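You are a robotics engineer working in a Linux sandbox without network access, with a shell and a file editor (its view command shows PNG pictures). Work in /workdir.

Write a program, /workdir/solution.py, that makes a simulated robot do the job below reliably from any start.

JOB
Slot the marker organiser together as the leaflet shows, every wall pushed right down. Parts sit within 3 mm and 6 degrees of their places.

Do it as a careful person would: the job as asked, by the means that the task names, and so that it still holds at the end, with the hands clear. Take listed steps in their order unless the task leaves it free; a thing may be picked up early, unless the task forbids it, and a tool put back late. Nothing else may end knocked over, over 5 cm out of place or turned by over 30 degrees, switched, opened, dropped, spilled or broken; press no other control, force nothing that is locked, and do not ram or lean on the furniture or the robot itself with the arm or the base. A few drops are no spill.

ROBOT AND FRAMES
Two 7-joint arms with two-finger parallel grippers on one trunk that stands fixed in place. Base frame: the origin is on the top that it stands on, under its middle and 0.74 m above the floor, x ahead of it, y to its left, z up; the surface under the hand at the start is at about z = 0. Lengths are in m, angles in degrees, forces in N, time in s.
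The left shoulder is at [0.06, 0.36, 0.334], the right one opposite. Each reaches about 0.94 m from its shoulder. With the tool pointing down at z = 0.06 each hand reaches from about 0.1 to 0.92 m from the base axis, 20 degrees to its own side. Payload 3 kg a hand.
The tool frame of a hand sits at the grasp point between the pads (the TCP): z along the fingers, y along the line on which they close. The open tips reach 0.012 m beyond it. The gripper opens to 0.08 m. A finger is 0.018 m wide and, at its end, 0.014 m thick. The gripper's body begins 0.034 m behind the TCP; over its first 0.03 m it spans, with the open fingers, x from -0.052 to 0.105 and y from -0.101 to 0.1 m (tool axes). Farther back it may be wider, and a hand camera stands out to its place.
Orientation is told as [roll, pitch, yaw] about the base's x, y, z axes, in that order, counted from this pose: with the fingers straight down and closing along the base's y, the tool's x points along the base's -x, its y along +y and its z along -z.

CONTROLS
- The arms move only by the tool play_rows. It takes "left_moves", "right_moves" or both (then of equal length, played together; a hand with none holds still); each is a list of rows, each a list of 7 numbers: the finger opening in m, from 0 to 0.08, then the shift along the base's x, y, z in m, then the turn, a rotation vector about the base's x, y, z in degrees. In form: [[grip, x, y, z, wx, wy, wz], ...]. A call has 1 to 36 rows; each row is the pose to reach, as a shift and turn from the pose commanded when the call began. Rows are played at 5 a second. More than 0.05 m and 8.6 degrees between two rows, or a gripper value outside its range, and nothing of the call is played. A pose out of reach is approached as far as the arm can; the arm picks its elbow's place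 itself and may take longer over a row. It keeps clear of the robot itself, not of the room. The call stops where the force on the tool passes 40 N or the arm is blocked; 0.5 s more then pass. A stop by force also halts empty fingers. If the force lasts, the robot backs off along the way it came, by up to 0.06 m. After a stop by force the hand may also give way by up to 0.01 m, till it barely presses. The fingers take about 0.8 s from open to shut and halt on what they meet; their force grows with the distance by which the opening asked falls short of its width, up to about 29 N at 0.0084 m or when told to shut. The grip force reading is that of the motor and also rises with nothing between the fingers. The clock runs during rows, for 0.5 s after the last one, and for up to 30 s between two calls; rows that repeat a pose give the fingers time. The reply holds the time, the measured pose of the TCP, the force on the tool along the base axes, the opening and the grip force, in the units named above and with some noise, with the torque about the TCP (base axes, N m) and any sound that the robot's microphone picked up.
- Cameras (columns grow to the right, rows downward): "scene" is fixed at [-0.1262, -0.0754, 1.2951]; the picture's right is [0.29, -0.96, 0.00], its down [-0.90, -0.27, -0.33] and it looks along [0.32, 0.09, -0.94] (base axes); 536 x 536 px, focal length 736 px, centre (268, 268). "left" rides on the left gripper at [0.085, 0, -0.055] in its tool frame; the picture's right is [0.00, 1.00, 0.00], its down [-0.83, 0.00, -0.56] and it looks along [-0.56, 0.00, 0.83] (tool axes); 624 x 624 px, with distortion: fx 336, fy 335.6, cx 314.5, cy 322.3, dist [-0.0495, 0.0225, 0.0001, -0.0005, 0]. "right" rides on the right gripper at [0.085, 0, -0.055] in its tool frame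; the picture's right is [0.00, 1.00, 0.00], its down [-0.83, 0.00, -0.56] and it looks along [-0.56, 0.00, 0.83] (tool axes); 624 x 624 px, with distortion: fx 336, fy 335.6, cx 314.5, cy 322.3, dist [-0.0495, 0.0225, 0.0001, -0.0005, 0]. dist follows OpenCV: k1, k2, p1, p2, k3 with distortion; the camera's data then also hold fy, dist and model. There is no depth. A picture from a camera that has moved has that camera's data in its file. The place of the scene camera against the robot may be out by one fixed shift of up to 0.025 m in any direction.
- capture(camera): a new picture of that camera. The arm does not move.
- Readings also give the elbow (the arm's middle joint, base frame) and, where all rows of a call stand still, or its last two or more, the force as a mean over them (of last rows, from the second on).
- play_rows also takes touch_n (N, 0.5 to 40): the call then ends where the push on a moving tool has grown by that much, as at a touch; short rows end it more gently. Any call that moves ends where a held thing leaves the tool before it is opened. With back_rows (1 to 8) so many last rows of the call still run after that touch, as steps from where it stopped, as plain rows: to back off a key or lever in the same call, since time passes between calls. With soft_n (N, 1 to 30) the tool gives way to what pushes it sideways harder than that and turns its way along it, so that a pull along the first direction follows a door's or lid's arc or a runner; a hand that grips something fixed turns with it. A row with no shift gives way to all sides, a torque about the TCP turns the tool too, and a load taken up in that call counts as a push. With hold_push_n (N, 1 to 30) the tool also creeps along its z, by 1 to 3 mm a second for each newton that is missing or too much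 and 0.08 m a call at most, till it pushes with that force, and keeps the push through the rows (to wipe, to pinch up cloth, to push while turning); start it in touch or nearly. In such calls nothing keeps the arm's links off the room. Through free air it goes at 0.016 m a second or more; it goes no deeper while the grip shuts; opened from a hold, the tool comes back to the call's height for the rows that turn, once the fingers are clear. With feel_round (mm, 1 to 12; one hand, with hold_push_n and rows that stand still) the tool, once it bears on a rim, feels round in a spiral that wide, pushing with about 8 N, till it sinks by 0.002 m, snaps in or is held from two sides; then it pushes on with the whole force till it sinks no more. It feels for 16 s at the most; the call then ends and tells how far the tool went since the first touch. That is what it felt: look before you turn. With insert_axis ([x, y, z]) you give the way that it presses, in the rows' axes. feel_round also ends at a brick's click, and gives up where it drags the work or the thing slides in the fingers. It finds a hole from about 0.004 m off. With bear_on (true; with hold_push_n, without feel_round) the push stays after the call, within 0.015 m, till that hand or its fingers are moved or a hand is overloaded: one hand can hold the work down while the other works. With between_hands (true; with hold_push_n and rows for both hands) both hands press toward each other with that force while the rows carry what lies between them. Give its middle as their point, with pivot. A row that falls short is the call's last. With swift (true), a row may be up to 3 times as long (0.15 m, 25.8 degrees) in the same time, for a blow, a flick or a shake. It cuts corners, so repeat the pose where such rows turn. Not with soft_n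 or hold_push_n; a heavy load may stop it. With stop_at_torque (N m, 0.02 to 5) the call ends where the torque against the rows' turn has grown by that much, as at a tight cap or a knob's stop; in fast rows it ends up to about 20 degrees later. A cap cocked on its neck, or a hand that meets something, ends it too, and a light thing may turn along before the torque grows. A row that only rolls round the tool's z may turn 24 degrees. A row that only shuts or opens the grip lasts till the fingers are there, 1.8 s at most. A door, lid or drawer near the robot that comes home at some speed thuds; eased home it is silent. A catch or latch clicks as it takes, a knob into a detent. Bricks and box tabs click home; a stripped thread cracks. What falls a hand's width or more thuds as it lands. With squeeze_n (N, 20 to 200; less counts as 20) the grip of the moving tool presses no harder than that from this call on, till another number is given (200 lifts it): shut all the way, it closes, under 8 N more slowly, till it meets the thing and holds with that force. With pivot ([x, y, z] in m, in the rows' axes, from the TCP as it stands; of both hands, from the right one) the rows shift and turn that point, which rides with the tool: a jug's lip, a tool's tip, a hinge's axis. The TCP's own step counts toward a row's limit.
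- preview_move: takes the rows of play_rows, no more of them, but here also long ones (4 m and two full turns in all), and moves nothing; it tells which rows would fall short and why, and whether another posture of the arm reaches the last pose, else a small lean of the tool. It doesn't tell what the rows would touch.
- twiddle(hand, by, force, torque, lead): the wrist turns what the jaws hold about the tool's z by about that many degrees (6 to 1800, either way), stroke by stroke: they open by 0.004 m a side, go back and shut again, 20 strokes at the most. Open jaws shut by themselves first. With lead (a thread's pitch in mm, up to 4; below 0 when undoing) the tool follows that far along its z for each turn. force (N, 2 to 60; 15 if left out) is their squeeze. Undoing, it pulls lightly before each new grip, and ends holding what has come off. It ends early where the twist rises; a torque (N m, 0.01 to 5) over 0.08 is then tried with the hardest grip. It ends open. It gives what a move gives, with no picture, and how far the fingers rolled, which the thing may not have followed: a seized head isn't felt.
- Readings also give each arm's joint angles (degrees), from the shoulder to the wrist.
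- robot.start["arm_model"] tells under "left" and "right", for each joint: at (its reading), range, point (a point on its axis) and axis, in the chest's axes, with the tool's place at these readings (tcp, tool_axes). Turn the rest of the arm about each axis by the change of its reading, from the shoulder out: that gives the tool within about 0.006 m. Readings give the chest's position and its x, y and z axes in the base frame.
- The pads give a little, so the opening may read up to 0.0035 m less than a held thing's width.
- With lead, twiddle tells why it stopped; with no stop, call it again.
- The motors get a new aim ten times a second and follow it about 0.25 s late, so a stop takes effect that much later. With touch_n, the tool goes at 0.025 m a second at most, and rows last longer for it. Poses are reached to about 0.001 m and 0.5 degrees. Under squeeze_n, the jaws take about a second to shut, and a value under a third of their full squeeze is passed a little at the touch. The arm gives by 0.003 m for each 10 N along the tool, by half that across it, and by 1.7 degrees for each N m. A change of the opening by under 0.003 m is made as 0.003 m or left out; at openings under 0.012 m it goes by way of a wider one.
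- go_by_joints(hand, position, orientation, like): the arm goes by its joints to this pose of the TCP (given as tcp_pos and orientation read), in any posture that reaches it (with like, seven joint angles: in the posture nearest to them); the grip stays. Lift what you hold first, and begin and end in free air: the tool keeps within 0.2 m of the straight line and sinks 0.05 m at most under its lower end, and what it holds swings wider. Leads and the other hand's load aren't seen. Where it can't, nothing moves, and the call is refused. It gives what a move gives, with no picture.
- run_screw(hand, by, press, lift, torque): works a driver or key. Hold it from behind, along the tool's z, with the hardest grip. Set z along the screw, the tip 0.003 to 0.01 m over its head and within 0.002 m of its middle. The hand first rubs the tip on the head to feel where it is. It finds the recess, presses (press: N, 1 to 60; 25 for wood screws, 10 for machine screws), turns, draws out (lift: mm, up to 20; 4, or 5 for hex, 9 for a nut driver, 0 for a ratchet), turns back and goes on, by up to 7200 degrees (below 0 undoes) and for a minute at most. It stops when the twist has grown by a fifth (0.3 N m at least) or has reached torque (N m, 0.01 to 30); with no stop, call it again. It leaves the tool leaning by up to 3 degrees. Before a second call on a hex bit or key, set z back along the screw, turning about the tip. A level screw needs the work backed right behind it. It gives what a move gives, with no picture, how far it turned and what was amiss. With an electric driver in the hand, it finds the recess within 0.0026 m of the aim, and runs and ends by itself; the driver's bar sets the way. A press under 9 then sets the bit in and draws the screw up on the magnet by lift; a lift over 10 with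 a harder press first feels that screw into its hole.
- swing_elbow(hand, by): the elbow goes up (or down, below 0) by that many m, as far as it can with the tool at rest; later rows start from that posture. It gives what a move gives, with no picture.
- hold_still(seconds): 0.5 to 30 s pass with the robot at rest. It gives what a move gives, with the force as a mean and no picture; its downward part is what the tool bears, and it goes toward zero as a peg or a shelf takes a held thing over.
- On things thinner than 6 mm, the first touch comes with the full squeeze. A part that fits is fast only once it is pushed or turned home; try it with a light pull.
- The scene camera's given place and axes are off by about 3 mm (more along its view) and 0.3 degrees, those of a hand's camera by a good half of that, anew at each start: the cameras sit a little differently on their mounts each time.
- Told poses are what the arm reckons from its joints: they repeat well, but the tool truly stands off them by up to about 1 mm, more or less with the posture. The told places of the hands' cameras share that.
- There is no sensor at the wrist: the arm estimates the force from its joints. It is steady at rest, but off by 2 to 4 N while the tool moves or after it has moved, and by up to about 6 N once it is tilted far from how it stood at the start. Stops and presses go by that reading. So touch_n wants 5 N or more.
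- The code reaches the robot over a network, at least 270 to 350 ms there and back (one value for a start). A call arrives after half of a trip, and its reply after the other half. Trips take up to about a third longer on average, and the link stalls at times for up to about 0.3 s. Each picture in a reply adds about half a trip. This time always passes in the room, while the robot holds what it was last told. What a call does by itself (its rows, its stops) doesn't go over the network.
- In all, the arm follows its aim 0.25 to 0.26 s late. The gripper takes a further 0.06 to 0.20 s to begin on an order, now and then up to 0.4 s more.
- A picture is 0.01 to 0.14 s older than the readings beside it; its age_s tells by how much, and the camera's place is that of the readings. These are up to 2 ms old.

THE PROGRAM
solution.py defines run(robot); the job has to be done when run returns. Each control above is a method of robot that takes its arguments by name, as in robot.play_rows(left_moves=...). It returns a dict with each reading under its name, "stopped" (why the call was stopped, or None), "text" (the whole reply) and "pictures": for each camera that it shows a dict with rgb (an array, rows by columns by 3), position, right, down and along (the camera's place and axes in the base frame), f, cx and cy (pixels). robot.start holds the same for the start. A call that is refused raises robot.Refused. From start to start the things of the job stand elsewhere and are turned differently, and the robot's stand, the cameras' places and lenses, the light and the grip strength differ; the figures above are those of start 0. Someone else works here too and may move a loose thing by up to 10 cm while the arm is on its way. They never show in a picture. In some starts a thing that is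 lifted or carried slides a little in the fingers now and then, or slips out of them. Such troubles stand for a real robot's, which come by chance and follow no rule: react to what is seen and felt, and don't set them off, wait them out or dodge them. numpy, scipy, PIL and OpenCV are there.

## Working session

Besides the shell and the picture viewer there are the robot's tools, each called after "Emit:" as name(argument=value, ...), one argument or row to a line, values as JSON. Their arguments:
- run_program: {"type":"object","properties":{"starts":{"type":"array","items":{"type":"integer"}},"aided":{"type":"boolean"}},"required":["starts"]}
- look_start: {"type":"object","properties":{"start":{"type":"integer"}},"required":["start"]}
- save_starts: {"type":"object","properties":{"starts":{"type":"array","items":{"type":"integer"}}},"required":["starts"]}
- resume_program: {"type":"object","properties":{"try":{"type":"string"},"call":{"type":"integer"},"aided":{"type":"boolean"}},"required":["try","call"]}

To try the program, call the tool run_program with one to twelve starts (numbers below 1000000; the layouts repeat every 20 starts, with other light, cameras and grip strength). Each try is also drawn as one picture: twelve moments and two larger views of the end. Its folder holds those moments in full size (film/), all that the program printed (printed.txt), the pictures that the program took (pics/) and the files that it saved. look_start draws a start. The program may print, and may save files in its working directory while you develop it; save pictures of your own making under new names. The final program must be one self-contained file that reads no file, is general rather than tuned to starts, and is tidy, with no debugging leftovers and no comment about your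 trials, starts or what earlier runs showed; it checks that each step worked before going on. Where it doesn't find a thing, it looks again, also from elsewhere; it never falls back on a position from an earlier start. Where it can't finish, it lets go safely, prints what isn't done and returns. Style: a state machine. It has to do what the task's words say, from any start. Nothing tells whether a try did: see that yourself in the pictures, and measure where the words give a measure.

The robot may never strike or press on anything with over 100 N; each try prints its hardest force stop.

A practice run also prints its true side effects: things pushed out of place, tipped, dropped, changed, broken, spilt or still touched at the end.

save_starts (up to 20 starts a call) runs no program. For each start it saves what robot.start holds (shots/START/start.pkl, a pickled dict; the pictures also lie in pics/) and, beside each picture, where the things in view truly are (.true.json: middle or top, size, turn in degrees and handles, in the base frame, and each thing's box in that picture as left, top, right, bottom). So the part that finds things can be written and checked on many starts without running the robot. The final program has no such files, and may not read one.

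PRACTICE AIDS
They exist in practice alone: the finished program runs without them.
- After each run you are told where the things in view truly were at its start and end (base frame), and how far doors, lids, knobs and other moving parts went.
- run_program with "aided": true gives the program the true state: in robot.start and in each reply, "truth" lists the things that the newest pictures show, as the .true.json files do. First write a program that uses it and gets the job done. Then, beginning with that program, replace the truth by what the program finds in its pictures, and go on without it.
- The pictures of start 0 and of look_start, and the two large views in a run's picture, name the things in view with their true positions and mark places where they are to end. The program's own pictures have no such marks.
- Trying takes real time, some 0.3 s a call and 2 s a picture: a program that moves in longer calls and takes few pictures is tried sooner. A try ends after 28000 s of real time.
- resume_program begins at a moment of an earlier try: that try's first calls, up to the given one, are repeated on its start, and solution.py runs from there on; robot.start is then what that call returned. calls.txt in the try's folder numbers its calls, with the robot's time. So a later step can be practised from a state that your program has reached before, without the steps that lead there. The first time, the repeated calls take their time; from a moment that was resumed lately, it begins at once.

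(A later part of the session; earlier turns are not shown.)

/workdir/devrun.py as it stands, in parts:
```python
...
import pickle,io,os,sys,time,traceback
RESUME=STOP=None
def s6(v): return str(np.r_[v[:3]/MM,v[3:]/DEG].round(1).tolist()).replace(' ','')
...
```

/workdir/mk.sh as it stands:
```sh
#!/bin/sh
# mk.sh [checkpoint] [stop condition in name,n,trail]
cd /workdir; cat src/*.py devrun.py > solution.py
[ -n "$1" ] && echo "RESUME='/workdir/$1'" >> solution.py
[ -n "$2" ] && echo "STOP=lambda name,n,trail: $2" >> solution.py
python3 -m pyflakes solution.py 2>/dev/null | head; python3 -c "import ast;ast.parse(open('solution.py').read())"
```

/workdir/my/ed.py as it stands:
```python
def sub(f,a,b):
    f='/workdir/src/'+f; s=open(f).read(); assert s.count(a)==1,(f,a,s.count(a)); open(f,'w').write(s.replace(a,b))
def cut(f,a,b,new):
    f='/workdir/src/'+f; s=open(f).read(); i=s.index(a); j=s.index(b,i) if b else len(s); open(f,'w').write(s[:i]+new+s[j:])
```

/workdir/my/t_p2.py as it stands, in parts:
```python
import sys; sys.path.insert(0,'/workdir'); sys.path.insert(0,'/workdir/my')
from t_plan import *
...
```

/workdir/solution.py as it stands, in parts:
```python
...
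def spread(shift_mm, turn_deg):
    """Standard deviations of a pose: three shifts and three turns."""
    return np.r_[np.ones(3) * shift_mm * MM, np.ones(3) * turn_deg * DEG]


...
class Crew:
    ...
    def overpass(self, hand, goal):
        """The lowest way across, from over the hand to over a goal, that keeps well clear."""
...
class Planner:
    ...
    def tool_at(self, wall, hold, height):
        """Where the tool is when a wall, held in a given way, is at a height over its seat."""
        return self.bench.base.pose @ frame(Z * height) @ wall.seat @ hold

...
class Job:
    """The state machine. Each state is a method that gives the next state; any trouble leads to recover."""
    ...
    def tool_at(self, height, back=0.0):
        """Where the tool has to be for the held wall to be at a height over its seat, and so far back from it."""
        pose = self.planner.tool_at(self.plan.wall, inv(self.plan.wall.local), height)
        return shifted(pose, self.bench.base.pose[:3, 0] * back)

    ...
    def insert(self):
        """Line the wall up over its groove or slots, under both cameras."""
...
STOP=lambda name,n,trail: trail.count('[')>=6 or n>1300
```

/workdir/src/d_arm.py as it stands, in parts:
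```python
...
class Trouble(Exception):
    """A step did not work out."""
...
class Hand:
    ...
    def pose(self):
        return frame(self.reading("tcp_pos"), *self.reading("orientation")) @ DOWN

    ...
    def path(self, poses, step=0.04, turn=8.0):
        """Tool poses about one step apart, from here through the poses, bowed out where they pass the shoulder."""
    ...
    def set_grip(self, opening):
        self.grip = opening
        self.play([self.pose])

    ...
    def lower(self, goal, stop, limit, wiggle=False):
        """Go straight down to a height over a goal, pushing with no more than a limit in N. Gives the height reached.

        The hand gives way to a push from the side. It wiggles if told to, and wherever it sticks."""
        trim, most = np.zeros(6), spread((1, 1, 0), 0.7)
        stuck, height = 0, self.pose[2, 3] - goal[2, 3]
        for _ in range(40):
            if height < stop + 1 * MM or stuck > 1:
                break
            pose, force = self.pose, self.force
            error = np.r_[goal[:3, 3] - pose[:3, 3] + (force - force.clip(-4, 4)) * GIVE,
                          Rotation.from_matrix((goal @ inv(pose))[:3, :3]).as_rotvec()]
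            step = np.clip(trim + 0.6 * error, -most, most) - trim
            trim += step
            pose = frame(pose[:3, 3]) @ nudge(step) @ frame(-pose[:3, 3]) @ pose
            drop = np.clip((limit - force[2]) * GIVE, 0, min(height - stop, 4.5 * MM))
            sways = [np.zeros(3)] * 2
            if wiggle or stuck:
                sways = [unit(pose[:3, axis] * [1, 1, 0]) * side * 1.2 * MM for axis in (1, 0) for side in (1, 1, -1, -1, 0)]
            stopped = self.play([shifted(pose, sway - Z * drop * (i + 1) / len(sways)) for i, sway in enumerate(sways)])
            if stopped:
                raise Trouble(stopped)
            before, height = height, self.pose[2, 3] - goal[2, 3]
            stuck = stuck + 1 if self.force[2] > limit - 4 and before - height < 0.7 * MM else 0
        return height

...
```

```bash
cd /workdir && cat src/i_job.py
```

```text
# ---------------------------------------------------------------- the job

class Job:
    """The state machine. Each state is a method that gives the next state; any trouble leads to recover."""

    def __init__(self, robot):
        self.bench = Bench()
        self.crew = Crew(robot, self.bench)
        self.planner = Planner(self.crew)
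        self.plan = self.focus = self.way_back = None
        self.tries = collections.Counter()

    def run(self):
        state = self.survey
        while state:
            try:
                state = state()
            except (Trouble, self.crew.robot.Refused) as trouble:
                print(f"{state.__name__}: {trouble}")
                state = self.recover

    def is_high(self, wall):
        return wall.end_heights(self.bench.base).max() > SEATED

    def is_engaged(self, wall):
        return wall.end_heights(self.bench.base).mean() < wall.catch - 3.5 * MM

    def is_leaning(self, wall, limit=2.4 * MM):
        """Whether its top edge is off by more than a limit."""
        return abs(wall.lean(self.bench.base)) * wall.height(0) > limit

    def mending(self):
        """The state that presses down a high wall or takes hold of one that is askew, with its plan made; or None."""
        for wall in sorted(self.bench.built[1:], key=lambda wall: (not self.is_leaning(wall, 4 * MM), not self.is_high(wall))):
            caught = not self.is_engaged(wall) and self.tries["press", wall] > self.tries["grip", wall]
            if (caught or self.is_leaning(wall, 4 * MM if self.is_high(wall) else 2.4 * MM)) and self.tries["grip", wall] < 3:
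                self.tries["grip", wall] += 1
                if plan := self.planner.best([wall], top_grasps):
                    self.plan = plan
                    return self.pick
            if self.is_high(wall) and self.tries["press", wall] < 4:
                self.tries["press", wall] += 1
                if plan := self.planner.pressing(wall):
                    self.plan = plan
                    return self.press
        return None

    def meeting(self):
        """Where and how the other hand can take the held wall over, or None."""
        hand, wall, _ = self.plan
        return self.planner.meeting(hand, wall, inv(wall.local), self.planner.inserting_grasps(hand.other, wall))

    def watch(self):
        """Have the other hand's camera look along the wall's place."""
        hand, wall, _ = self.plan
        middle = carry(self.bench.base.pose @ wall.seat, Z * (0.07 if wall.is_cross else 0.03))
        self.crew.watch(hand.other, middle, *((80, 25) if wall.is_cross else (65, 35)))

    def observe(self):
        hand = self.plan.hand
        measure(self.bench, [hand.look(), hand.other.look()], self.crew.load(hand))

    def verify(self, walls, views):
        """Measure the base and what is in it, and make sure that certain walls are among that."""
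        measure(self.bench, views, doubtful=walls)
        for wall in walls:
            share, count = support([wall], views, self.bench.things)
            if share < 0.7 * BORNE_OUT and count > 60:
                raise Trouble(f"the {wall.name} is not in its place")

    def tool_at(self, height, back=0.0):
        """Where the tool has to be for the held wall to be at a height over its seat, and so far back from it."""
        pose = self.planner.tool_at(self.plan.wall, inv(self.plan.wall.local), height)
        return shifted(pose, self.bench.base.pose[:3, 0] * back)

    def grip(self, hand, wall, grasp):
        """Move in from the approach, shut the fingers and check that they hold the wall."""
        pose = wall.pose @ grasp.pose
        hand.go(backed(pose, 0.03), step=0.02)
        if is_across(grasp.pose):
            hand.play(hand.path([backed(pose, -1.5 * MM)], 0.01), touch_n=6)
            if not hand.near(pose):
                raise Trouble(f"the fingers do not get down beside the {wall.name}")
        else:
            hand.go(pose, step=0.02, touch_n=12)
        hand.set_grip(0)
        width = wall.height(grasp.pose[0, 3]) if is_across(grasp.pose) else 4 * MM
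        if not max(2 * MM, width - 8 * MM) < hand.opening < grasp.opening - 1.5 * MM:
            raise Trouble(f"the fingers did not close on the {wall.name}")
        wall.put(wall.pose, hand)
        wall.local = clamped(wall.local)[0]
        self.plan = Plan(hand, wall, grasp)
        hand.tare()

    def survey(self):
        """Find the board, the base and the walls, and how the cameras sit on the hands."""
        crew, bench, again = self.crew, self.bench, self.tries["trouble", 0]
        overviews = []
        for hand in crew.hands:
            hand.go(raised(hand.pose, 0.38), hand.rest, free=True)
        for hand in crew.hands:
            place = 0.38 + 0.02 * again, 0.05 + (0.14 - 0.04 * again) * hand.outward, 0.38 + 0.03 * again
            hand.go(tool_pose(place, 0, (0, 25)), free=True)
            overviews.append(hand.look())
            hand.go(hand.rest, free=True)
        board = find_board(overviews)
        if board is None:
            raise Trouble("the board is not to be seen")
        bench.set_board(*board)
        for hand, view in zip(crew.hands, overviews):
            hand.tint = hand.tint * colour_cast(view, bench.board)
        views = [View(view.picture, hand.mount, hand.tint) for hand, view in zip(crew.hands, overviews)]
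        if not find_base(bench, views):
            raise Trouble("the base is not to be seen")
        for hand in crew.hands:
            side, far_end = 90 * hand.outward, carry(bench.board.pose, (-0.02, -0.2 * hand.outward, 0.03))
            views += crew.tour(hand, carry(bench.base.pose, Z * 0.02),
                               [(180, 75, 0.24), (-side, 70, 0.24), (0, 65, 0.24), (side, 70, 0.24)])
            views += crew.tour(hand, far_end, [(side, 80, 0.33), (180, 75, 0.33)])
            crew.park(hand)
        calibrate(bench, views)
        find_walls(bench, views, bench.long_walls + bench.cross_walls, upright=True)
        calibrate(bench, views)
        bench.add_racks()
        self.focus = bench.base.pose[:3, 3]
        return self.choose if len(bench.walls) == len(GROOVES) + len(SLOTS) else self.look_again

    def choose(self):
        """Seat a wall that is not home yet, or else plan the leaflet's next step."""
        bench = self.bench
        for hand in sorted(self.crew.hands, key=lambda hand: hand.opening):
            self.crew.park(hand)
        if state := self.mending():
            return state
        if not bench.due():
            return self.inspect
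        walls = [wall for wall in bench.due() if wall.local is not None]
        fallen = [wall for wall in walls if wall.pose[2, 2] < 0.98]
        self.plan = (self.planner.best(fallen, lambda wall: top_grasps(wall) + rim_grasps(wall) + edge_grasps(wall))
                     or self.planner.best([wall for wall in walls if wall not in fallen], top_grasps))
        if self.plan is None:
            raise Trouble(f"there is no way to take the {bench.due()[0].name}")
        return self.pick

    def pick(self):
        """Look at the wall from close by, and take hold of it."""
        hand, wall, grasp = self.plan
        bench, in_base = self.bench, wall.is_in
        self.focus, hand.grip = carry(wall.pose, wall.points.mean(0)), grasp.opening
        self.crew.travel(hand, backed(wall.pose @ grasp.pose, APPROACH))
        view = hand.look()
        if in_base:
            measure(bench, [view])
        else:
            search(wall, outlines([wall], [view], bench.things, 12), spread((2, 1, 0.3), (1, 0.2, 0.3)))
            refine([wall], [view], bench.things, {wall: (wall.local, spread((1, 1, 0.3), (0.5, 0.2, 0.5)))})
            if support([wall], [view], bench.things)[0] < BORNE_OUT:
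                raise Trouble(f"the {wall.name} is not where it was")
        wall.taken_from = wall.pose
        self.grip(hand, wall, grasp)
        if not in_base:
            return self.bring
        if wall.is_cross:
            return self.lap
        self.watch()
        self.observe()
        return self.seat

    def hand_over(self):
        """Hold the wall out for the other hand to take by its top edge."""
        giver, wall, held_by = self.plan
        taker, meeting = giver.other, self.meeting()
        if meeting is None:
            raise Trouble(f"the other hand cannot take the {wall.name}")
        self.crew.travel(giver, meeting.pose @ inv(wall.local))
        views, taker.grip = [giver.look()], meeting.grasp.opening
        measure_held(self.bench, views, wall)
        for distance in (0.14, 0.08):
            self.crew.travel(taker, backed(wall.pose @ meeting.grasp.pose, distance))
            views.append(taker.look())
            measure_held(self.bench, views, wall)
        self.grip(taker, wall, meeting.grasp)
        giver.set_grip(held_by.opening)
        giver.go(backed(giver.pose, 0.1), step=0.02)
        self.crew.park(giver)
        return self.bring

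    def bring(self):
        """Carry the wall over its place, see that the base is still there, and come down near it."""
        hand, wall, _ = self.plan
        if not self.planner.can_insert(hand, wall, inv(wall.local), SCANT) and self.meeting():
            return self.hand_over
        top = max(thing.local[2, 3] * (thing.host is not None) + thing.shape.high[2] for thing in self.bench.built)
        self.crew.travel(hand, self.tool_at(top - wall.seat[2, 3] + 0.025))
        self.focus = self.bench.base.pose[:3, 3]
        measure(self.bench, [hand.look()])
        if not wall.is_cross:
            hand.go(self.tool_at(wall.entry + 0.025), step=0.02)
        return self.insert

    def insert(self):
        """Line the wall up over its groove or slots, under both cameras."""
        hand, wall, _ = self.plan
        self.watch()
        self.observe()
        hand.go(self.tool_at(wall.entry + 12 * MM), self.tool_at(wall.entry + 6 * MM), step=0.02)
        hand.tare()
        self.observe()
        return self.enter if wall.is_cross else self.seat

    def seat(self):
        """Feel for the groove, and push a long wall into it."""
        hand, wall, _ = self.plan
        for _ in range(3):
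            if self.is_engaged(wall):
                break
            hand.play([self.tool_at(wall.entry + 2.5 * MM)] * 2)
            hand.lower(self.tool_at(0), wall.entry - 5 * MM, 15, wiggle=True)
            hand.lower(self.tool_at(0), -4 * MM, 18)
            hand.ease()
            self.observe()
        return self.straighten

    def straighten(self):
        """Set a long wall upright in its groove."""
        hand, wall, _ = self.plan
        for _ in range(2):
            if self.is_engaged(wall) and self.is_leaning(wall, 1.5 * MM):
                hand.play([self.tool_at(max(wall.end_heights(self.bench.base).mean(), 0))] * 2)
                hand.lower(self.tool_at(0), -3 * MM, 10)
                hand.ease()
                self.observe()
        if not self.bench.adopt(wall):
            raise Trouble(f"the {wall.name} does not go into its groove")
        return self.let_go

    def enter(self):
        """Start a cross wall down the slot of the rear wall."""
        hand, wall, _ = self.plan
        hand.go(self.tool_at(wall.entry + 2.5 * MM))
        if hand.lower(self.tool_at(0), wall.entry - 17 * MM, 18) > wall.entry - 13 * MM:
            hand.ease()
            raise Trouble("the cross wall does not enter its slot")
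        return self.steady if self.planner.needs_helper(wall) else self.thread

    def steady(self):
        """Keep the rear wall upright between the other hand's fingers, for the push tips it forward."""
        hand, wall, _ = self.plan
        helper, rear = hand.other, self.bench.long_walls[0]
        hand.ease()
        if grasp := self.planner.steadying_grasp(helper, wall, inv(wall.local)):
            pose = self.bench.base.pose @ frame(X * 0.7 * MM) @ rear.seat @ grasp.pose
            away = shifted(backed(pose, 0.1), Z * 0.03)
            way = [helper.pose, raised(away, helper.pose[2, 3]), away, backed(pose, 0.03)]
            helper.grip = grasp.opening
            helper.go(*way[1:3])
            helper.go(way[3], pose, step=0.02)
            helper.set_grip(6 * MM)
            self.way_back = way[::-1]
        return self.thread

    def thread(self):
        """Pass the cross wall down the slots, and shift the grip to its middle before the front ones drag on it."""
        hand, wall, _ = self.plan
        hand.lower(self.tool_at(0), 2 * LAP, 18)
        hand.ease()
        wall.put(wall.pose, self.bench.base)
        grasp = next((grasp for grasp in self.planner.inserting_grasps(hand, wall)
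                      if (wall.pose @ grasp.pose)[:3, 0] @ hand.pose[:3, 0] > 0.7), None)
        if grasp is None:
            return self.let_go
        hand.set_grip(grasp.opening)
        self.grip(hand, wall, grasp)
        return self.lap

    def lap(self):
        """Push the cross wall's own slots over the long walls. Once caught, it is tried further back and forward."""
        hand, wall, _ = self.plan
        caught = wall.end_heights(self.bench.base).mean() < LAP + 5 * MM
        for step in (1, 2, 3, -1, -2, -3, 0) if caught else (0,):
            goal = self.tool_at(0, back=step * 2.5 * MM)
            if step:
                hand.play([raised(goal, hand.pose[2, 3])] * 2)
            hand.lower(goal, LAP + 2 * MM, 18)
            height = hand.lower(goal, LAP - 7 * MM, 18, wiggle=True)
            if height < LAP - 5 * MM:
                height = hand.lower(goal, -4 * MM, 18)
            hand.ease()
            if height < LAP - 5 * MM:
                break
        wall.host, wall.local = self.bench.base, frame(Z * max(height, 0)) @ wall.seat
        return self.let_go

    def let_go(self):
        """Take the hands off, and see how the wall stands."""
        hand, wall, _ = self.plan
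        helper, way, self.way_back = hand.other, self.way_back, None
        hand.set_grip(SLACK_GRIP)
        hand.go(backed(hand.pose, APPROACH), step=0.02)
        if way:
            helper.set_grip(0.03)
            helper.go(*way[:2], step=0.02)
            helper.grip = 0.08
            helper.go(*way[2:])
        elif helper.near(helper.rest, 0.03, 10):
            self.watch()
        self.verify([wall], [hand.look(), helper.look()])
        return self.choose

    def press(self):
        """Push a wall right down with two fingertips on its top edge."""
        hand, wall, grasp = self.plan
        base = self.bench.base
        self.focus, hand.grip = base.pose[:3, 3], grasp.opening
        self.crew.travel(hand, self.planner.tool_at(wall, grasp.pose, wall.end_heights(base).max() + 0.05))
        self.watch()
        self.observe()
        if not self.is_high(wall):
            return self.choose
        goal = self.planner.tool_at(wall, grasp.pose, 0)
        hand.go(shifted(goal, Z * (wall.end_heights(base).max() + 3 * MM)), step=0.02, touch_n=12)
        hand.tare()
        height = hand.lower(goal, -6 * MM, 22 + 2 * self.tries["press", wall], wiggle=True)
        wall.local = frame(Z * max(height, 0)) @ wall.seat @ frame(roll=wall.lean(base) / DEG)
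        hand.ease()
        hand.go(shifted(hand.pose, Z * 0.05), step=0.02)
        self.verify([wall], [hand.look(), hand.other.look()])
        return self.choose

    def recover(self):
        """Get the hands clear after any trouble, keeping only a wall that is still held in free air."""
        crew, bench = self.crew, self.bench
        step, self.way_back = len(bench.built) - 1, None
        self.tries["trouble", step] += 1
        if self.tries["trouble", step] > 7:
            return self.finish
        if self.focus is None:
            return self.survey
        for hand in sorted(crew.hands, key=lambda hand: crew.load(hand) is not None):
            wall = crew.load(hand)
            if wall:
                self.focus = carry(wall.pose, wall.points.mean(0))
                if hand.opening < 2 * MM:
                    wall.put(None)
                elif wall.end_heights(bench.base).mean() > 0.7 * wall.entry or not bench.adopt(wall):
                    if not crew.has_room(carry(wall.local, wall.points), [hand.pose], 0.015, [wall]):
                        hand.go(shifted(hand.pose, Z * 0.03), step=0.01)
                    continue
            crew.withdraw(hand)
        return self.look_again

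    def look_again(self):
        """Look round the place of the trouble, and then all over the board, till everything is found."""
        crew, bench = self.crew, self.bench
        free = [hand for hand in crew.hands if not crew.load(hand)]
        places = [np.r_[self.focus[:2], 0.04]] + [carry(bench.board.pose, (0, y, 0.04)) for y in (0, 0.22, -0.22)]
        views, turn = [hand.look() for hand in crew.hands if hand not in free], 15 * sum(self.tries.values())
        for hand in free:
            crew.park(hand)
        for place in places:
            for hand in free:
                side = 90 * hand.outward
                sights = [(side - 40, 55, 0.32), (side + 40, 55, 0.32)]
                if len(free) > 1:
                    sights += [(180 + turn % 40 - 20, 75, 0.3), (side, 85, 0.3)]
                views += crew.tour(hand, place, sights)
                crew.park(hand)
            if take_stock(bench, views):
                break
        while any(bench.adopt(wall) for wall in bench.due() if wall in bench.loose):
            pass
        return self.choose if len(free) > 1 else self.bring

    def inspect(self):
        """Check the finished organiser from both sides and from above."""
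        crew, bench, views = self.crew, self.bench, []
        for hand in crew.hands:
            side = 90 * hand.outward
            views += crew.tour(hand, carry(bench.base.pose, Z * 0.06),
                               [(side, 60, 0.26), (0.7 * side, 35, 0.28), (1.7 * side, 65, 0.26)])
            crew.park(hand)
        self.verify(bench.built[1:], views)
        return self.mending() or self.finish

    def finish(self):
        """Put back anything still held, say what is not done and move both hands clear."""
        crew, bench = self.crew, self.bench
        for wall in bench.long_walls + bench.cross_walls:
            if not wall.is_in:
                print(f"Not done: the {wall.name} is not in the base.")
            elif self.is_high(wall) or self.is_leaning(wall, 5 * MM):
                print(f"Not done: the {wall.name} is not right down and upright.")
        for hand in crew.hands:
            with contextlib.suppress(Trouble, crew.robot.Refused):
                if wall := crew.load(hand):
                    pose = wall.taken_from @ inv(wall.local)
                    hand.play(hand.path(crew.overpass(hand, pose), 0.02))
                    hand.play(hand.path([pose], 0.01), touch_n=6)
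                    wall.put(wall.pose)
                crew.withdraw(hand)
                crew.park(hand)


def run(robot):
    Job(robot).run()
```

```bash
cd /workdir && for d in runs/*; do n=$(grep -ci "leaves\|left the\|slip" $d/log.txt 2>/dev/null); c=$(wc -l < $d/calls.txt 2>/dev/null); echo "$d calls=$c slips=$n $(grep -i "leaves\|left the\|slip" $d/log.txt 2>/dev/null | grep -v '^!!' | head -3 | awk '{print $1}' | tr '\n' ' ')"; done; nproc; free -g | head -2
```

```text
runs/002_start1 calls= slips= 
runs/003_start6 calls=38 slips= 
runs/004_start4 calls=38 slips= 
runs/005_start4 calls=161 slips= 
runs/006_start4 calls=93 slips= 
runs/007_start4 calls=129 slips= 
runs/008_start4 calls=99 slips= 
runs/009_start13 calls=98 slips= 
runs/010_start0 calls=36 slips= 
runs/011_start5 calls=173 slips= 
runs/012_start0 calls=34 slips= 
runs/012_start1 calls=86 slips= 
runs/012_start2 calls=146 slips= 
runs/012_start3 calls=114 slips= 
runs/012_start7 calls=31 slips= 
runs/012_start9 calls=182 slips= 
runs/013_start1 calls=47 slips= 
runs/013_start7 calls=46 slips= 
runs/014_start0 calls=89 slips= 
runs/014_start1 calls=93 slips= 
runs/014_start2 calls=93 slips= 
runs/014_start3 calls=95 slips= 
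runs/014_start4 calls=95 slips= 
runs/014_start9 calls=95 slips= 
runs/015_start3 calls=297 slips= 
runs/016_start3 calls=155 slips= 
runs/017_start1 calls=145 slips= 
runs/017_start3 calls=154 slips= 
runs/018_start3 calls=184 slips=0 
runs/019_start3 calls=188 slips=0 
runs/020_start3 calls=186 slips=0 
runs/021_start3 calls=180 slips=0 
runs/022_start3 calls=177 slips=0 
runs/023_start3 calls=198 slips=0 
runs/024_start3 calls=207 slips=0 
runs/025_start3 calls=411 slips=0 
runs/026_start20 calls=32 slips=0 
runs/026_start21 calls=32 slips=0 
runs/026_start22 calls=32 slips=0 
runs/026_start25 calls=32 slips=0 
runs/026_start27 calls=32 slips=0 
runs/026_start29 calls=32 slips=0 
runs/027_start43 calls=29 slips=0 
runs/028_start43 calls=224 slips=0 
runs/029_start43 calls=100 slips=0 
runs/030_start43 calls=146 slips=0 
runs/031_start43 calls=267 slips=0 
runs/032_start25 calls=257 slips=4 39 59 
runs/032_start43 calls=210 slips=0 
runs/033_start43 calls=682 slips=0 
runs/034_start43 calls=387 slips=0 
runs/035_start25 calls=543 slips=2 460 
runs/035_start40 calls=487 slips=2 487 
runs/036_start11 calls=745 slips=2 153 
runs/036_start12 calls=684 slips=0 
runs/036_start17 calls=958 slips=0 
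runs/036_start8 calls=1045 slips=0 
runs/037_start28 calls=576 slips=0 
runs/037_start37 calls=698 slips=0 
2
               total        used        free      shared  buff/cache   available
Mem:               3           0           3           0           0           3bash: runs/002_start1/calls.txt: No such file or directory
```

```bash
cd /workdir && for d in 032_start25 035_start25 035_start40 036_start11; do echo "## $d"; grep -i "leaves\|left the\|slip" runs/$d/log.txt | cut -c1-260; cat runs/$d/printed.txt | cut -c1-900; done; ls runs/035_start40 | tail -30 | tr '\n' ' '; cat dev.py | head -120
```

```text
## 032_start25
39 r 18 t=128.8 [0.2988, 0.3707, 0.1668] [0.5, -0.1, 89.8] F [0.9, 0.5, -0.7] w 0.0 [50, 58, 37, 63, -32, 69, -5] stopped in row 4 (right hand): the held thing left the tool; the commanded pose is now the measured one 
!! stopped in row 4 (right hand): the held thing left the tool; the commanded pose is now the measured one
59 r 20 t=192.7 [0.3042, 0.3734, 0.1769] [2.4, -4.1, 88.7] F [0.8, -0.3, 0.6] w 0.0 [48, 56, 38, 66, -31, 64, -5] stopped in row 5 (right hand): the held thing left the tool; the commanded pose is now the measured one 
!! stopped in row 5 (right hand): the held thing left the tool; the commanded pose is now the measured one
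Not done: the orange is not in the base.
Not done: the yellow is not in the base.
Not done: the cross wall is not in the base.
Not done: the cross wall is not in the base.
Not done: the cross wall is not in the base.
Not done: the cross wall is not in the base.
Not done: the cross wall is not in the base.
 Rb [39 bring: stopped in row 4 (right hand): the held thing left the tool; the comma] recover look_again Rb [59 bring: stopped in row 5 (right hand): the held thing left the tool; the comma] recover look_again Rb Lr [140 choose: there is no way to take the orange] recover look_again [157 choose: there is no way to take the orange] recover look_again [174 choose: there is no way to take the orange] recover look_again [190 choose: there is no way to take the orange] recover look_again [206 choose: there is no way to take the orange] recover look_again [224 choose: there is no way to take the orange] recover look_again [240 choose: there is no way to take the orange] recover look_again [257 choose: there is no way to take the orange] recover
## 035_start25
460 r 11 t=956.1 [0.3566, -0.0864, 0.2007] [0.8, 0.1, -179.7] F [1.2, -0.1, -0.9] M [-0.09, 0.01, -0.07] w 0.0 [37, -12, 6, 154, 1, 38, -138] stopped in row 8 (right hand): the held thing left the tool; the commanded pose is now the measured one 
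!! stopped in row 8 (right hand): the held thing left the tool; the commanded pose is now the measured one
 Rb Lr press-Rr press-Rr [170 press: the right hand fell short] recover look_again Lo hand_over Ly hand_over press-Ry Rc [391 insert: the right hand fell short] recover look_again press-Rc Rc [460 bring: stopped in row 8 (right hand): the held thing left the tool; the comma] recover look_again Rc [543 insert: the right hand fell short]
## 035_start40
487 r 12 t=996.5 [0.2659, 0.3242, 0.1003] [4.4, 6.5, 179.5] F [-3.7, -2.0, 0.8] M [0.3, -0.35, 0.21] w 0.0 [61, 48, 17, 82, -25, 56, -91] stopped in row 4 (right hand): the held thing left the tool; the commanded pose is now the measured one 
!! stopped in row 4 (right hand): the held thing left the tool; the commanded pose is now the measured one
 Rb Rr Ro Ry Rc [276 insert: the right hand fell short] recover look_again press-Rc press-Rc press-Rc press-Rc [417 choose: there is no way to take the cross wall] recover look_again Rc [452 pick: the cross wall is not where it was] recover look_again Rc [487 bring: stopped in row 4 (right hand): the held thing left the tool; the comma]
## 036_start11
153 r 8 t=293.7 [0.2421, 0.202, 0.1186] [-0.2, 0.0, 90.1] F [0.6, 0.3, 0.0] M [0.02, 0.09, -0.11] w 0.0 [55, 26, 17, 118, -12, 37, -10] stopped in row 4 (right hand): the held thing left the tool; the commanded pose is now the measured one 
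!! stopped in row 4 (right hand): the held thing left the tool; the commanded pose is now the measured one
 Rb Lr Ro [153 bring: stopped in row 4 (right hand): the held thing left the tool; the comma] recover look_again Ro Ry Rc press-Lc Lb* Lc Lc Lc Lc press-Lc inspect finish
p336.pkl p348.pkl p349.pkl p360.pkl p361.pkl p373.pkl p374.pkl p385.pkl p386.pkl p398.pkl p399.pkl p411.pkl p412.pkl p421.pkl p426.pkl p429.pkl p436.pkl p439.pkl p442.pkl p445.pkl p452.pkl p458.pkl p462.pkl p467.pkl p472.pkl p475.pkl p483.pkl pics printed.txt solution.py import sys,glob,pickle,time
sys.path.insert(0,'/workdir')
for f in sorted(glob.glob('/workdir/src/*.py')): exec(compile(open(f).read(),f,'exec'))
from tools import load
def draw(view,outlines,out=None,scale=2,crop=None):
    im=cv2.resize(view.picture['rgb'][:,:,::-1],None,fx=scale,fy=scale,interpolation=cv2.INTER_CUBIC)
    for o in outlines:
        if not o.count or o.view is not view: continue
        f,m=o.match(np.zeros(o.count),1.5)
        for p,n,ff,mm in zip(o.pixels,o.normal,f,m):
            q=(p+0.5)*scale-0.5
            cv2.circle(im,tuple(np.round(q*8).astype(int)),10,(0,255,0) if ff>0.25 else (0,0,255),-1,cv2.LINE_AA,3)
    im=np.rot90(im,2).copy()
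    if out: cv2.imwrite(out,im)
    return im
np.set_printoptions(precision=2,suppress=True,linewidth=200)
def show6(v): return np.r_[v[:3]/MM,v[3:]/DEG].round(2)
def dview(d,mounts):
    side=d.get('side'); v=View(d['pic'],mounts[side],getattr(mounts[side],'tint',DAYLIGHT)); r=d['reply']
    v.screens=[x for s in ('left','right') for x in hand_solids(tool_pose_r(r,s),r[s+'_gripper_width'])]
    return v
def tool_pose_r(reply,side):
    return frame(reply[side+'_tcp_pos'],*reply[side+'_orientation'])@np.diag([-1,1,-1,1.])
def from_truth(t):
    n=t['name']; c=t['centre']
    if 'base' in n: return Thing('base',frame([c[0],c[1],0.009],yaw=t['yaw']+90),base_plate(),'walnut')
    if 'cross' in n: return Thing('cross',frame([c[0],c[1],t['foot_top_z'][0]],yaw=t['yaw']),cross_wall(),'birch')
    if 'long' in n: k=n.split()[0]; return Thing(k,frame([c[0],c[1],t['foot_top_z'][0]],yaw=t['yaw']),long_wall(HEIGHTS[k]),k)
def wire(view,items,scale=1.5):
    im=cv2.resize(view.picture['rgb'][:,:,::-1],None,fx=scale,fy=scale,interpolation=cv2.INTER_CUBIC)
    for pose,shape,col in items:
        uv,ok=view.project(carry(pose,shape.edges[:,0]))
        for p in uv[ok]: cv2.circle(im,tuple(np.round(((p+.5)*scale-.5)*8).astype(int)),7,col,-1,cv2.LINE_AA,3)
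    return np.rot90(im,2).copy()

def setup(D):
    mounts={s:Thing('m',np.eye(4)) for s in('left','right')}; V=lambda n:dview(load(f'{D}/{n}.pkl'),mounts)
    B=Bench(); tops=[V('left_top'),V('right_top')]; B.set_board(*find_board(tops))
    for v in tops: v.mount.tint=DAYLIGHT*colour_cast(v,B.board)
    T={}
    for n in ('left_top','right_top'):
        for t in load(f'{D}/{n}.pkl')['truth']: T[(t['name'],tuple(t['centre']))]=t
    return B,mounts,V,list(T.values())

class FakeRobot: pass
def ck(path):
    G=globals(); robot=FakeRobot()
    class U(pickle.Unpickler):
        def persistent_load(s,i): return robot if i=='robot' else G[i]
    return U(open(path,'rb')).load()
def jviews(job,D,ns):
    H={h.side:h for h in job.crew.hands}; out=[]
    for n in ns:
        d=load(f'{D}/p{n:03d}.pkl'); h=H[d['side']]; v=View(d['pic'],h.mount,h.tint); r=d['reply']; v.n=n; v.truth=d['truth']
        v.screens=[x for s in ('left','right') for x in hand_solids(tool_pose_r(r,s),r[s+'_gripper_width'])]; out.append(v)
    return out
def pics(D,a,b): return [n for n in range(a,b+1) if glob.glob(f'{D}/p{n:03d}.pkl')]
def wsheet(views,things,cols=3,scale=0.8,out='my/c.png'):
    ims=[]
    for v in views:
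        im=wire(v,[(t.pose,t.shape,(0,255,0)) for t in things],scale); cv2.putText(im,str(v.n),(5,18),0,0.6,(0,0,255),2); ims.append(im)
    while len(ims)%cols: ims.append(ims[0]*0)
    cv2.imwrite(out,np.vstack([np.hstack(ims[i:i+cols]) for i in range(0,len(ims),cols)]))
```

```bash
cd /workdir && python3 - <<'E'
import sys
sys.path.insert(0,'/workdir/my')
from ed import *
sub('d_arm.py',"trim, most = np.zeros(6), spread((1, 1, 0), 0.7)","trim, most = np.zeros(6), spread((2, 2, 0), 0.7)")
s=open('devrun.py').read()
s=s.replace("RESUME=STOP=None","RESUME=STOP=None; DROP=0")
s=s.replace("def run(robot):\n    global JOB","""_bring=Job.bring
def bring(s):
    hand,wall,_=s.plan
    if DROP and not getattr(wall,'dropped',False):
        wall.dropped=True
        rng=np.random.default_rng([int(abs(x)*1e6) for x in wall.pose[:3,3]])
        if rng.random()<DROP:
            goal=s.tool_at(0.115); path=hand.path([*s.crew.overpass(hand,goal),goal],0.02); k=int(rng.choice([1,2,2,3,3,4,5,6,8]))
            rows=hand.rows(hand.pose,path[:k+3])
            for r in rows[hand.side+'_moves'][k:]: r[0]=0.009
            s.crew.readings=s.crew.robot.play_rows(**rows); hand.set_grip(0); raise Trouble(f'DROP{k}')
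    return _bring(s)
Job.bring=bring
def run(robot):
    global JOB""")
open('devrun.py','w').write(s)
E
./mk.sh "" "trail.count('[')-trail.count('DROP')>=3 or n>900" && echo "DROP=0.6" >> solution.py && tail -3 solution.py
```

```text
    print(trail)
STOP=lambda name,n,trail: trail.count('[')-trail.count('DROP')>=3 or n>900
DROP=0.6
```

Emit:
run_program(
  starts=[41,23,24,47],
  aided=true,
)

```text
start 41: the program ran to its end; ended at 429 s after 197 calls; force stops 0; side effects: none; picture: runs/038_start41/film.png
truly, at the start (base frame, m): yellow long wall middle [0.311, 0.172, 0.034], turned -90.0 degrees; orange long wall middle [0.187, 0.172, 0.041], turned -90.0 degrees; red long wall middle [0.373, 0.172, 0.048], turned -90.0 degrees; blue long wall middle [0.249, 0.172, 0.055], turned -90.0 degrees; sloping cross wall middle [0.265, -0.188, 0.052], turned 0.0 degrees; sloping cross wall middle [0.265, -0.228, 0.052], turned -180.0 degrees; sloping cross wall middle [0.265, -0.268, 0.052], turned 0.0 degrees; sloping cross wall middle [0.265, -0.308, 0.052], turned 0.0 degrees; sloping cross wall middle [0.265, -0.348, 0.052], turned -180.0 degrees; organiser leaflet middle [0.584, -0.016, 0.133], turned -91.0 degrees; organiser work board middle [0.305, -0.05, 0.012], turned -90.0 degrees; grooved organiser base middle [0.265, -0.05, 0.019], turned -90.0 degrees
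truly, at the end (base frame, m): yellow long wall middle [0.311, 0.172, 0.034], turned -90.0 degrees; orange long wall middle [0.187, 0.172, 0.041], turned -90.0 degrees; red long wall middle [0.417, 0.172, 0.019], turned -90.0 degrees; blue long wall middle [0.324, -0.05, 0.067], turned -90.0 degrees; sloping cross wall middle [0.265, -0.188, 0.052], turned 0.0 degrees; sloping cross wall middle [0.265, -0.228, 0.052], turned -180.0 degrees; sloping cross wall middle [0.265, -0.268, 0.052], turned 0.0 degrees; sloping cross wall middle [0.265, -0.308, 0.052], turned 0.0 degrees; sloping cross wall middle [0.265, -0.348, 0.052], turned -180.0 degrees
 Rb Rr [111 bring: DROP4] recover look_again [141 choose: there is no way to take the red] recover look_again [168 choose: there is no way to take the red] recover look_again [197 choose: there is no way to take the red]

start 23: the program ran to its end; ended at 2441 s after 980 calls; force stops 0; side effects: none; picture: runs/038_start23/film.png
truly, at the start (base frame, m): yellow long wall middle [0.361, 0.172, 0.034], turned -90.0 degrees; orange long wall middle [0.237, 0.172, 0.041], turned -90.0 degrees; red long wall middle [0.423, 0.172, 0.048], turned -90.0 degrees; blue long wall middle [0.299, 0.172, 0.055], turned -90.0 degrees; sloping cross wall middle [0.315, -0.188, 0.052], turned 0.0 degrees; sloping cross wall middle [0.315, -0.228, 0.052], turned -180.0 degrees; sloping cross wall middle [0.315, -0.268, 0.052], turned 0.0 degrees; sloping cross wall middle [0.315, -0.308, 0.052], turned 0.0 degrees; sloping cross wall middle [0.315, -0.348, 0.052], turned -180.0 degrees; organiser leaflet middle [0.629, 0.07, 0.133], turned -91.0 degrees; organiser work board middle [0.355, -0.05, 0.012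], turned -90.0 degrees; grooved organiser base middle [0.315, -0.05, 0.019], turned -90.0 degrees
truly, at the end (base frame, m): yellow long wall middle [0.255, -0.053, 0.046], turned -89.0 degrees; orange long wall middle [0.295, -0.053, 0.053], turned -89.0 degrees; red long wall middle [0.335, -0.052, 0.06], turned -89.0 degrees; blue long wall middle [0.374, -0.052, 0.067], turned -89.0 degrees; sloping cross wall middle [0.312, -0.187, 0.033], turned 1.0 degrees; sloping cross wall middle [0.321, -0.22, 0.042], turned 148.0 degrees; sloping cross wall middle [0.315, -0.053, 0.073], turned 1.0 degrees; sloping cross wall middle [0.314, -0.272, 0.037], turned -3.0 degrees; sloping cross wall middle [0.315, -0.348, 0.052], turned -180.0 degrees
 Rb [73 bring: DROP6] recover look_again Rb Lr Ro [225 bring: DROP8] recover look_again Ro Ry [306 bring: DROP3] recover look_again Ly hand_over press-Ly Rc [429 bring: DROP6] recover look_again Rc [552 bring: DROP5] recover look_again Rc Lc [748 bring: DROP4] recover look_again Lc [871 bring: DROP1] recover look_again

start 24: the program ran to its end; ended at 1737 s after 919 calls; force stops 0; side effects: none; picture: runs/038_start24/film.png
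truly, at the start (base frame, m): yellow long wall middle [0.361, 0.272, 0.034], turned -90.0 degrees; orange long wall middle [0.237, 0.272, 0.041], turned -90.0 degrees; red long wall middle [0.423, 0.272, 0.048], turned -90.0 degrees; blue long wall middle [0.299, 0.272, 0.055], turned -90.0 degrees; sloping cross wall middle [0.315, -0.088, 0.052], turned 0.0 degrees; sloping cross wall middle [0.315, -0.128, 0.052], turned -180.0 degrees; sloping cross wall middle [0.315, -0.168, 0.052], turned 0.0 degrees; sloping cross wall middle [0.315, -0.208, 0.052], turned 0.0 degrees; sloping cross wall middle [0.315, -0.248, 0.052], turned -180.0 degrees; organiser leaflet middle [0.629, 0.0, 0.133], turned -90.0 degrees; organiser work board middle [0.355, 0.05, 0.012], turned -90.0 degrees; grooved organiser base middle [0.315, 0.05, 0.019], turned -90.0 degrees
truly, at the end (base frame, m): yellow long wall middle [0.255, 0.053, 0.046], turned 89.0 degrees; orange long wall middle [0.295, 0.052, 0.053], turned -91.0 degrees; red long wall middle [0.335, 0.051, 0.06], turned -91.0 degrees; blue long wall middle [0.375, 0.05, 0.067], turned -91.0 degrees; sloping cross wall middle [0.313, -0.02, 0.072], turned -2.0 degrees; sloping cross wall middle [0.314, 0.016, 0.073], turned -2.0 degrees; sloping cross wall middle [0.315, 0.052, 0.073], turned -1.0 degrees; sloping cross wall middle [0.316, 0.088, 0.073], turned -2.0 degrees; sloping cross wall middle [0.317, 0.124, 0.073], turned -2.0 degrees
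 Rb [69 bring: DROP1] recover look_again Rb Lr [148 bring: DROP5] recover look_again Lr Ro Ry [268 bring: DROP2] recover look_again Ry hand_over press-Ry Rc [400 bring: DROP3] recover look_again Rc press-Rc Lb* press-Rc Lb* Lc Lc Lc Lc [803 bring: DROP2] recover look_again Lc inspect

start 47: the program ran to its end; ended at 1914 s after 906 calls; force stops 0; side effects: none; picture: runs/038_start47/film.png
truly, at the start (base frame, m): yellow long wall middle [0.361, 0.322, 0.034], turned -90.0 degrees; orange long wall middle [0.237, 0.322, 0.041], turned -90.0 degrees; red long wall middle [0.423, 0.322, 0.048], turned -90.0 degrees; blue long wall middle [0.299, 0.322, 0.055], turned -90.0 degrees; sloping cross wall middle [0.315, -0.038, 0.052], turned 0.0 degrees; sloping cross wall middle [0.315, -0.078, 0.052], turned -180.0 degrees; sloping cross wall middle [0.315, -0.118, 0.052], turned 0.0 degrees; sloping cross wall middle [0.315, -0.158, 0.052], turned 0.0 degrees; sloping cross wall middle [0.315, -0.198, 0.052], turned -180.0 degrees; organiser leaflet middle [0.637, 0.121, 0.133], turned -88.0 degrees; organiser work board middle [0.355, 0.1, 0.012], turned -90.0 degrees; grooved organiser base middle [0.315, 0.1, 0.019], turned -90.0 degrees
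truly, at the end (base frame, m): yellow long wall middle [0.255, 0.105, 0.046], turned -92.0 degrees; orange long wall middle [0.295, 0.103, 0.053], turned -92.0 degrees; red long wall middle [0.335, 0.102, 0.06], turned -92.0 degrees; blue long wall middle [0.371, 0.1, 0.066], turned -92.0 degrees; sloping cross wall middle [0.317, 0.138, 0.092], turned -3.0 degrees; sloping cross wall middle [0.315, -0.077, 0.052], turned 180.0 degrees; sloping cross wall middle [0.314, 0.102, 0.094], turned -2.0 degrees; sloping cross wall middle [0.315, -0.157, 0.052], turned 0.0 degrees; sloping cross wall middle [0.315, -0.197, 0.052], turned 180.0 degrees; grooved organiser base middle [0.315, 0.102, 0.019], turned -92.0 degrees; organiser work board middle [0.355, 0.101, 0.012], turned -90.0 degrees; organiser leaflet middle [0.637, 0.121, 0.133], turned -88.0 degrees
 Rb Lr [108 bring: DROP4] recover look_again Lr hand_over Ro [227 bring: DROP1] recover look_again Ro Ry [289 bring: DROP3] recover look_again press-Ro Ry hand_over [394 seat: the yellow is not in the hand as expected] recover look_again press-Ry Rc press-Rc press-Rc press-Rc press-Rc Rc [617 bring: DROP2] recover look_again Rc [657 bring: stopped in row 5 (right hand): the held thing left the tool; the comma] recover look_again Rc Lb* press-Rc Lb* press-Rc Lb* press-Rc
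```

```bash
cd /workdir && cat my/st.sh my/lg.sh my/t_s.py my/tr.py && ls runs/038_start41 | tr '\n' ' ' | cut -c1-900
```

```text
#!/bin/sh
# st.sh RUN first-call : measures by state, compact
awk -v a=$2 '/^== /{on=($3>=a); if(on&&$2!="choose")print $2,$3,$4,$5; s=($2!="bring"&&$2!="insert"&&$2!="pick")} /^!!/{if(on)print} /measure/{if(on&&s)print}' /workdir/runs/$1/log.txt | sed -E 's/   measure \[([^,]*),([^,]*),[^]]*\]/  \1 \2/; s/ ([broy])\[[^,]*,[^,]*,([^,]*),([^,]*),[^]]*\]/ \1\3/g; s/ c\[([^,]*),[^,]*,([^,]*),[^]]*\]/ c\2/g; s/sup [0-9.]*//' | tr '\n' '~' | sed -E 's/ *~  / : /g; s/ *~(bring|insert|enter|steady|thread|lap|seat|straighten|let_go)/ \1/g; s/~/\n/g' | cut -c1-${3:-400}
#!/bin/sh
# lg.sh RUN from to : compact log
awk -v a=$2 -v b=$3 '{ if ($1 ~ /^[0-9]+$/) n=$1; if (n>=a && n<=b) print }' /workdir/runs/$1/log.txt | grep -v -e ' preview' -e ' cap ' -e cpu | sed -e 's/ M \[[^]]*\]//' -e 's/\[[-0-9, ]*\]  *$//' -e 's/, /,/g' -e 's/-0\.0\([],]\)/0\1/g' -e 's/\([[,]\)0\.0\([],]\)/\10\2/g' -e 's/ t=[0-9.]*//' | cut -c1-${4:-260}
import sys; sys.path.insert(0,'/workdir')
from dev import *
D='runs/'+sys.argv[1]; job=ck(f'{D}/{sys.argv[2]}'); B=job.bench
W=next((w for w in B.cross_walls if w.local is None or w.host is B.base),None)
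for w in B.long_walls+B.cross_walls:
    if not hasattr(w,'taken_from'): w.taken_from=job.taken_from if w is W else None
for r in B.rails: r.paint='birch'
V=jviews(job,D,pics(D,int(sys.argv[3]),int(sys.argv[4]))); print([v.n for v in V])
if len(sys.argv)>5: W.put(None); W.taken_from=None
t=time.time(); print(take_stock(B,V),round(time.time()-t))
for w in B.walls: print(w.name,getattr(w.host,'name',w.host),show6(between(np.eye(4),w.pose)),carry(w.pose,(w.shape.low+w.shape.high)/2).round(3)*1000,np.round(support([w],V,B.things),2))
for t in V[-1].truth or []: print(t['name'],t['centre'],t.get('yaw'),t.get('tilt'))
wsheet(V[:9],B.walls)
import sys,glob
from tools import load
D,name,a,b=sys.argv[1],sys.argv[2],int(sys.argv[3]),int(sys.argv[4])
for f in sorted(glob.glob(D+'/p*.pkl')):
    n=int(f[-7:-4])
    if a<=n<=b:
        for t in load(f)['truth'] or []:
            if name in t['name']: print(n,{k:v for k,v in t.items() if k in('centre','yaw','foot_top_z','tilt','size')})
calls.txt ck_000_survey.ck ck_061_choose.ck ck_062_pick.ck ck_069_bring.ck ck_072_m.ck ck_073_insert.ck ck_078_m.ck ck_081_m.ck ck_081_seat.ck ck_091_let_go.ck ck_091_m.ck ck_091_straighten.ck ck_095_choose.ck ck_095_m.ck ck_102_pick.ck ck_109_bring.ck ck_111_look_again.ck ck_111_recover.ck ck_141_choose.ck ck_141_look_again.ck ck_141_recover.ck ck_168_choose.ck ck_168_look_again.ck ck_168_recover.ck ck_197_choose.ck ck_197_recover.ck film film.png log.txt p008.pkl p014.pkl p019.pkl p023.pkl p026.pkl p029.pkl p032.pkl p035.pkl p043.pkl p047.pkl p050.pkl p053.pkl p055.pkl p058.pkl p066.pkl p072.pkl p077.pkl p078.pkl p080.pkl p081.pkl p090.pkl p091.pkl p094.pkl p095.pkl p106.pkl p116.pkl p119.pkl p122.pkl p128.pkl p131.pkl p134.pkl p138.pkl p143.pkl p146.pkl p149.pkl p155.pkl p158.pkl p161.pkl p165.pkl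 p170.pkl p175.pkl p178.pkl p186.pkl p189.pkl p192.pkl p195.pkl pics printed.txt solution
```

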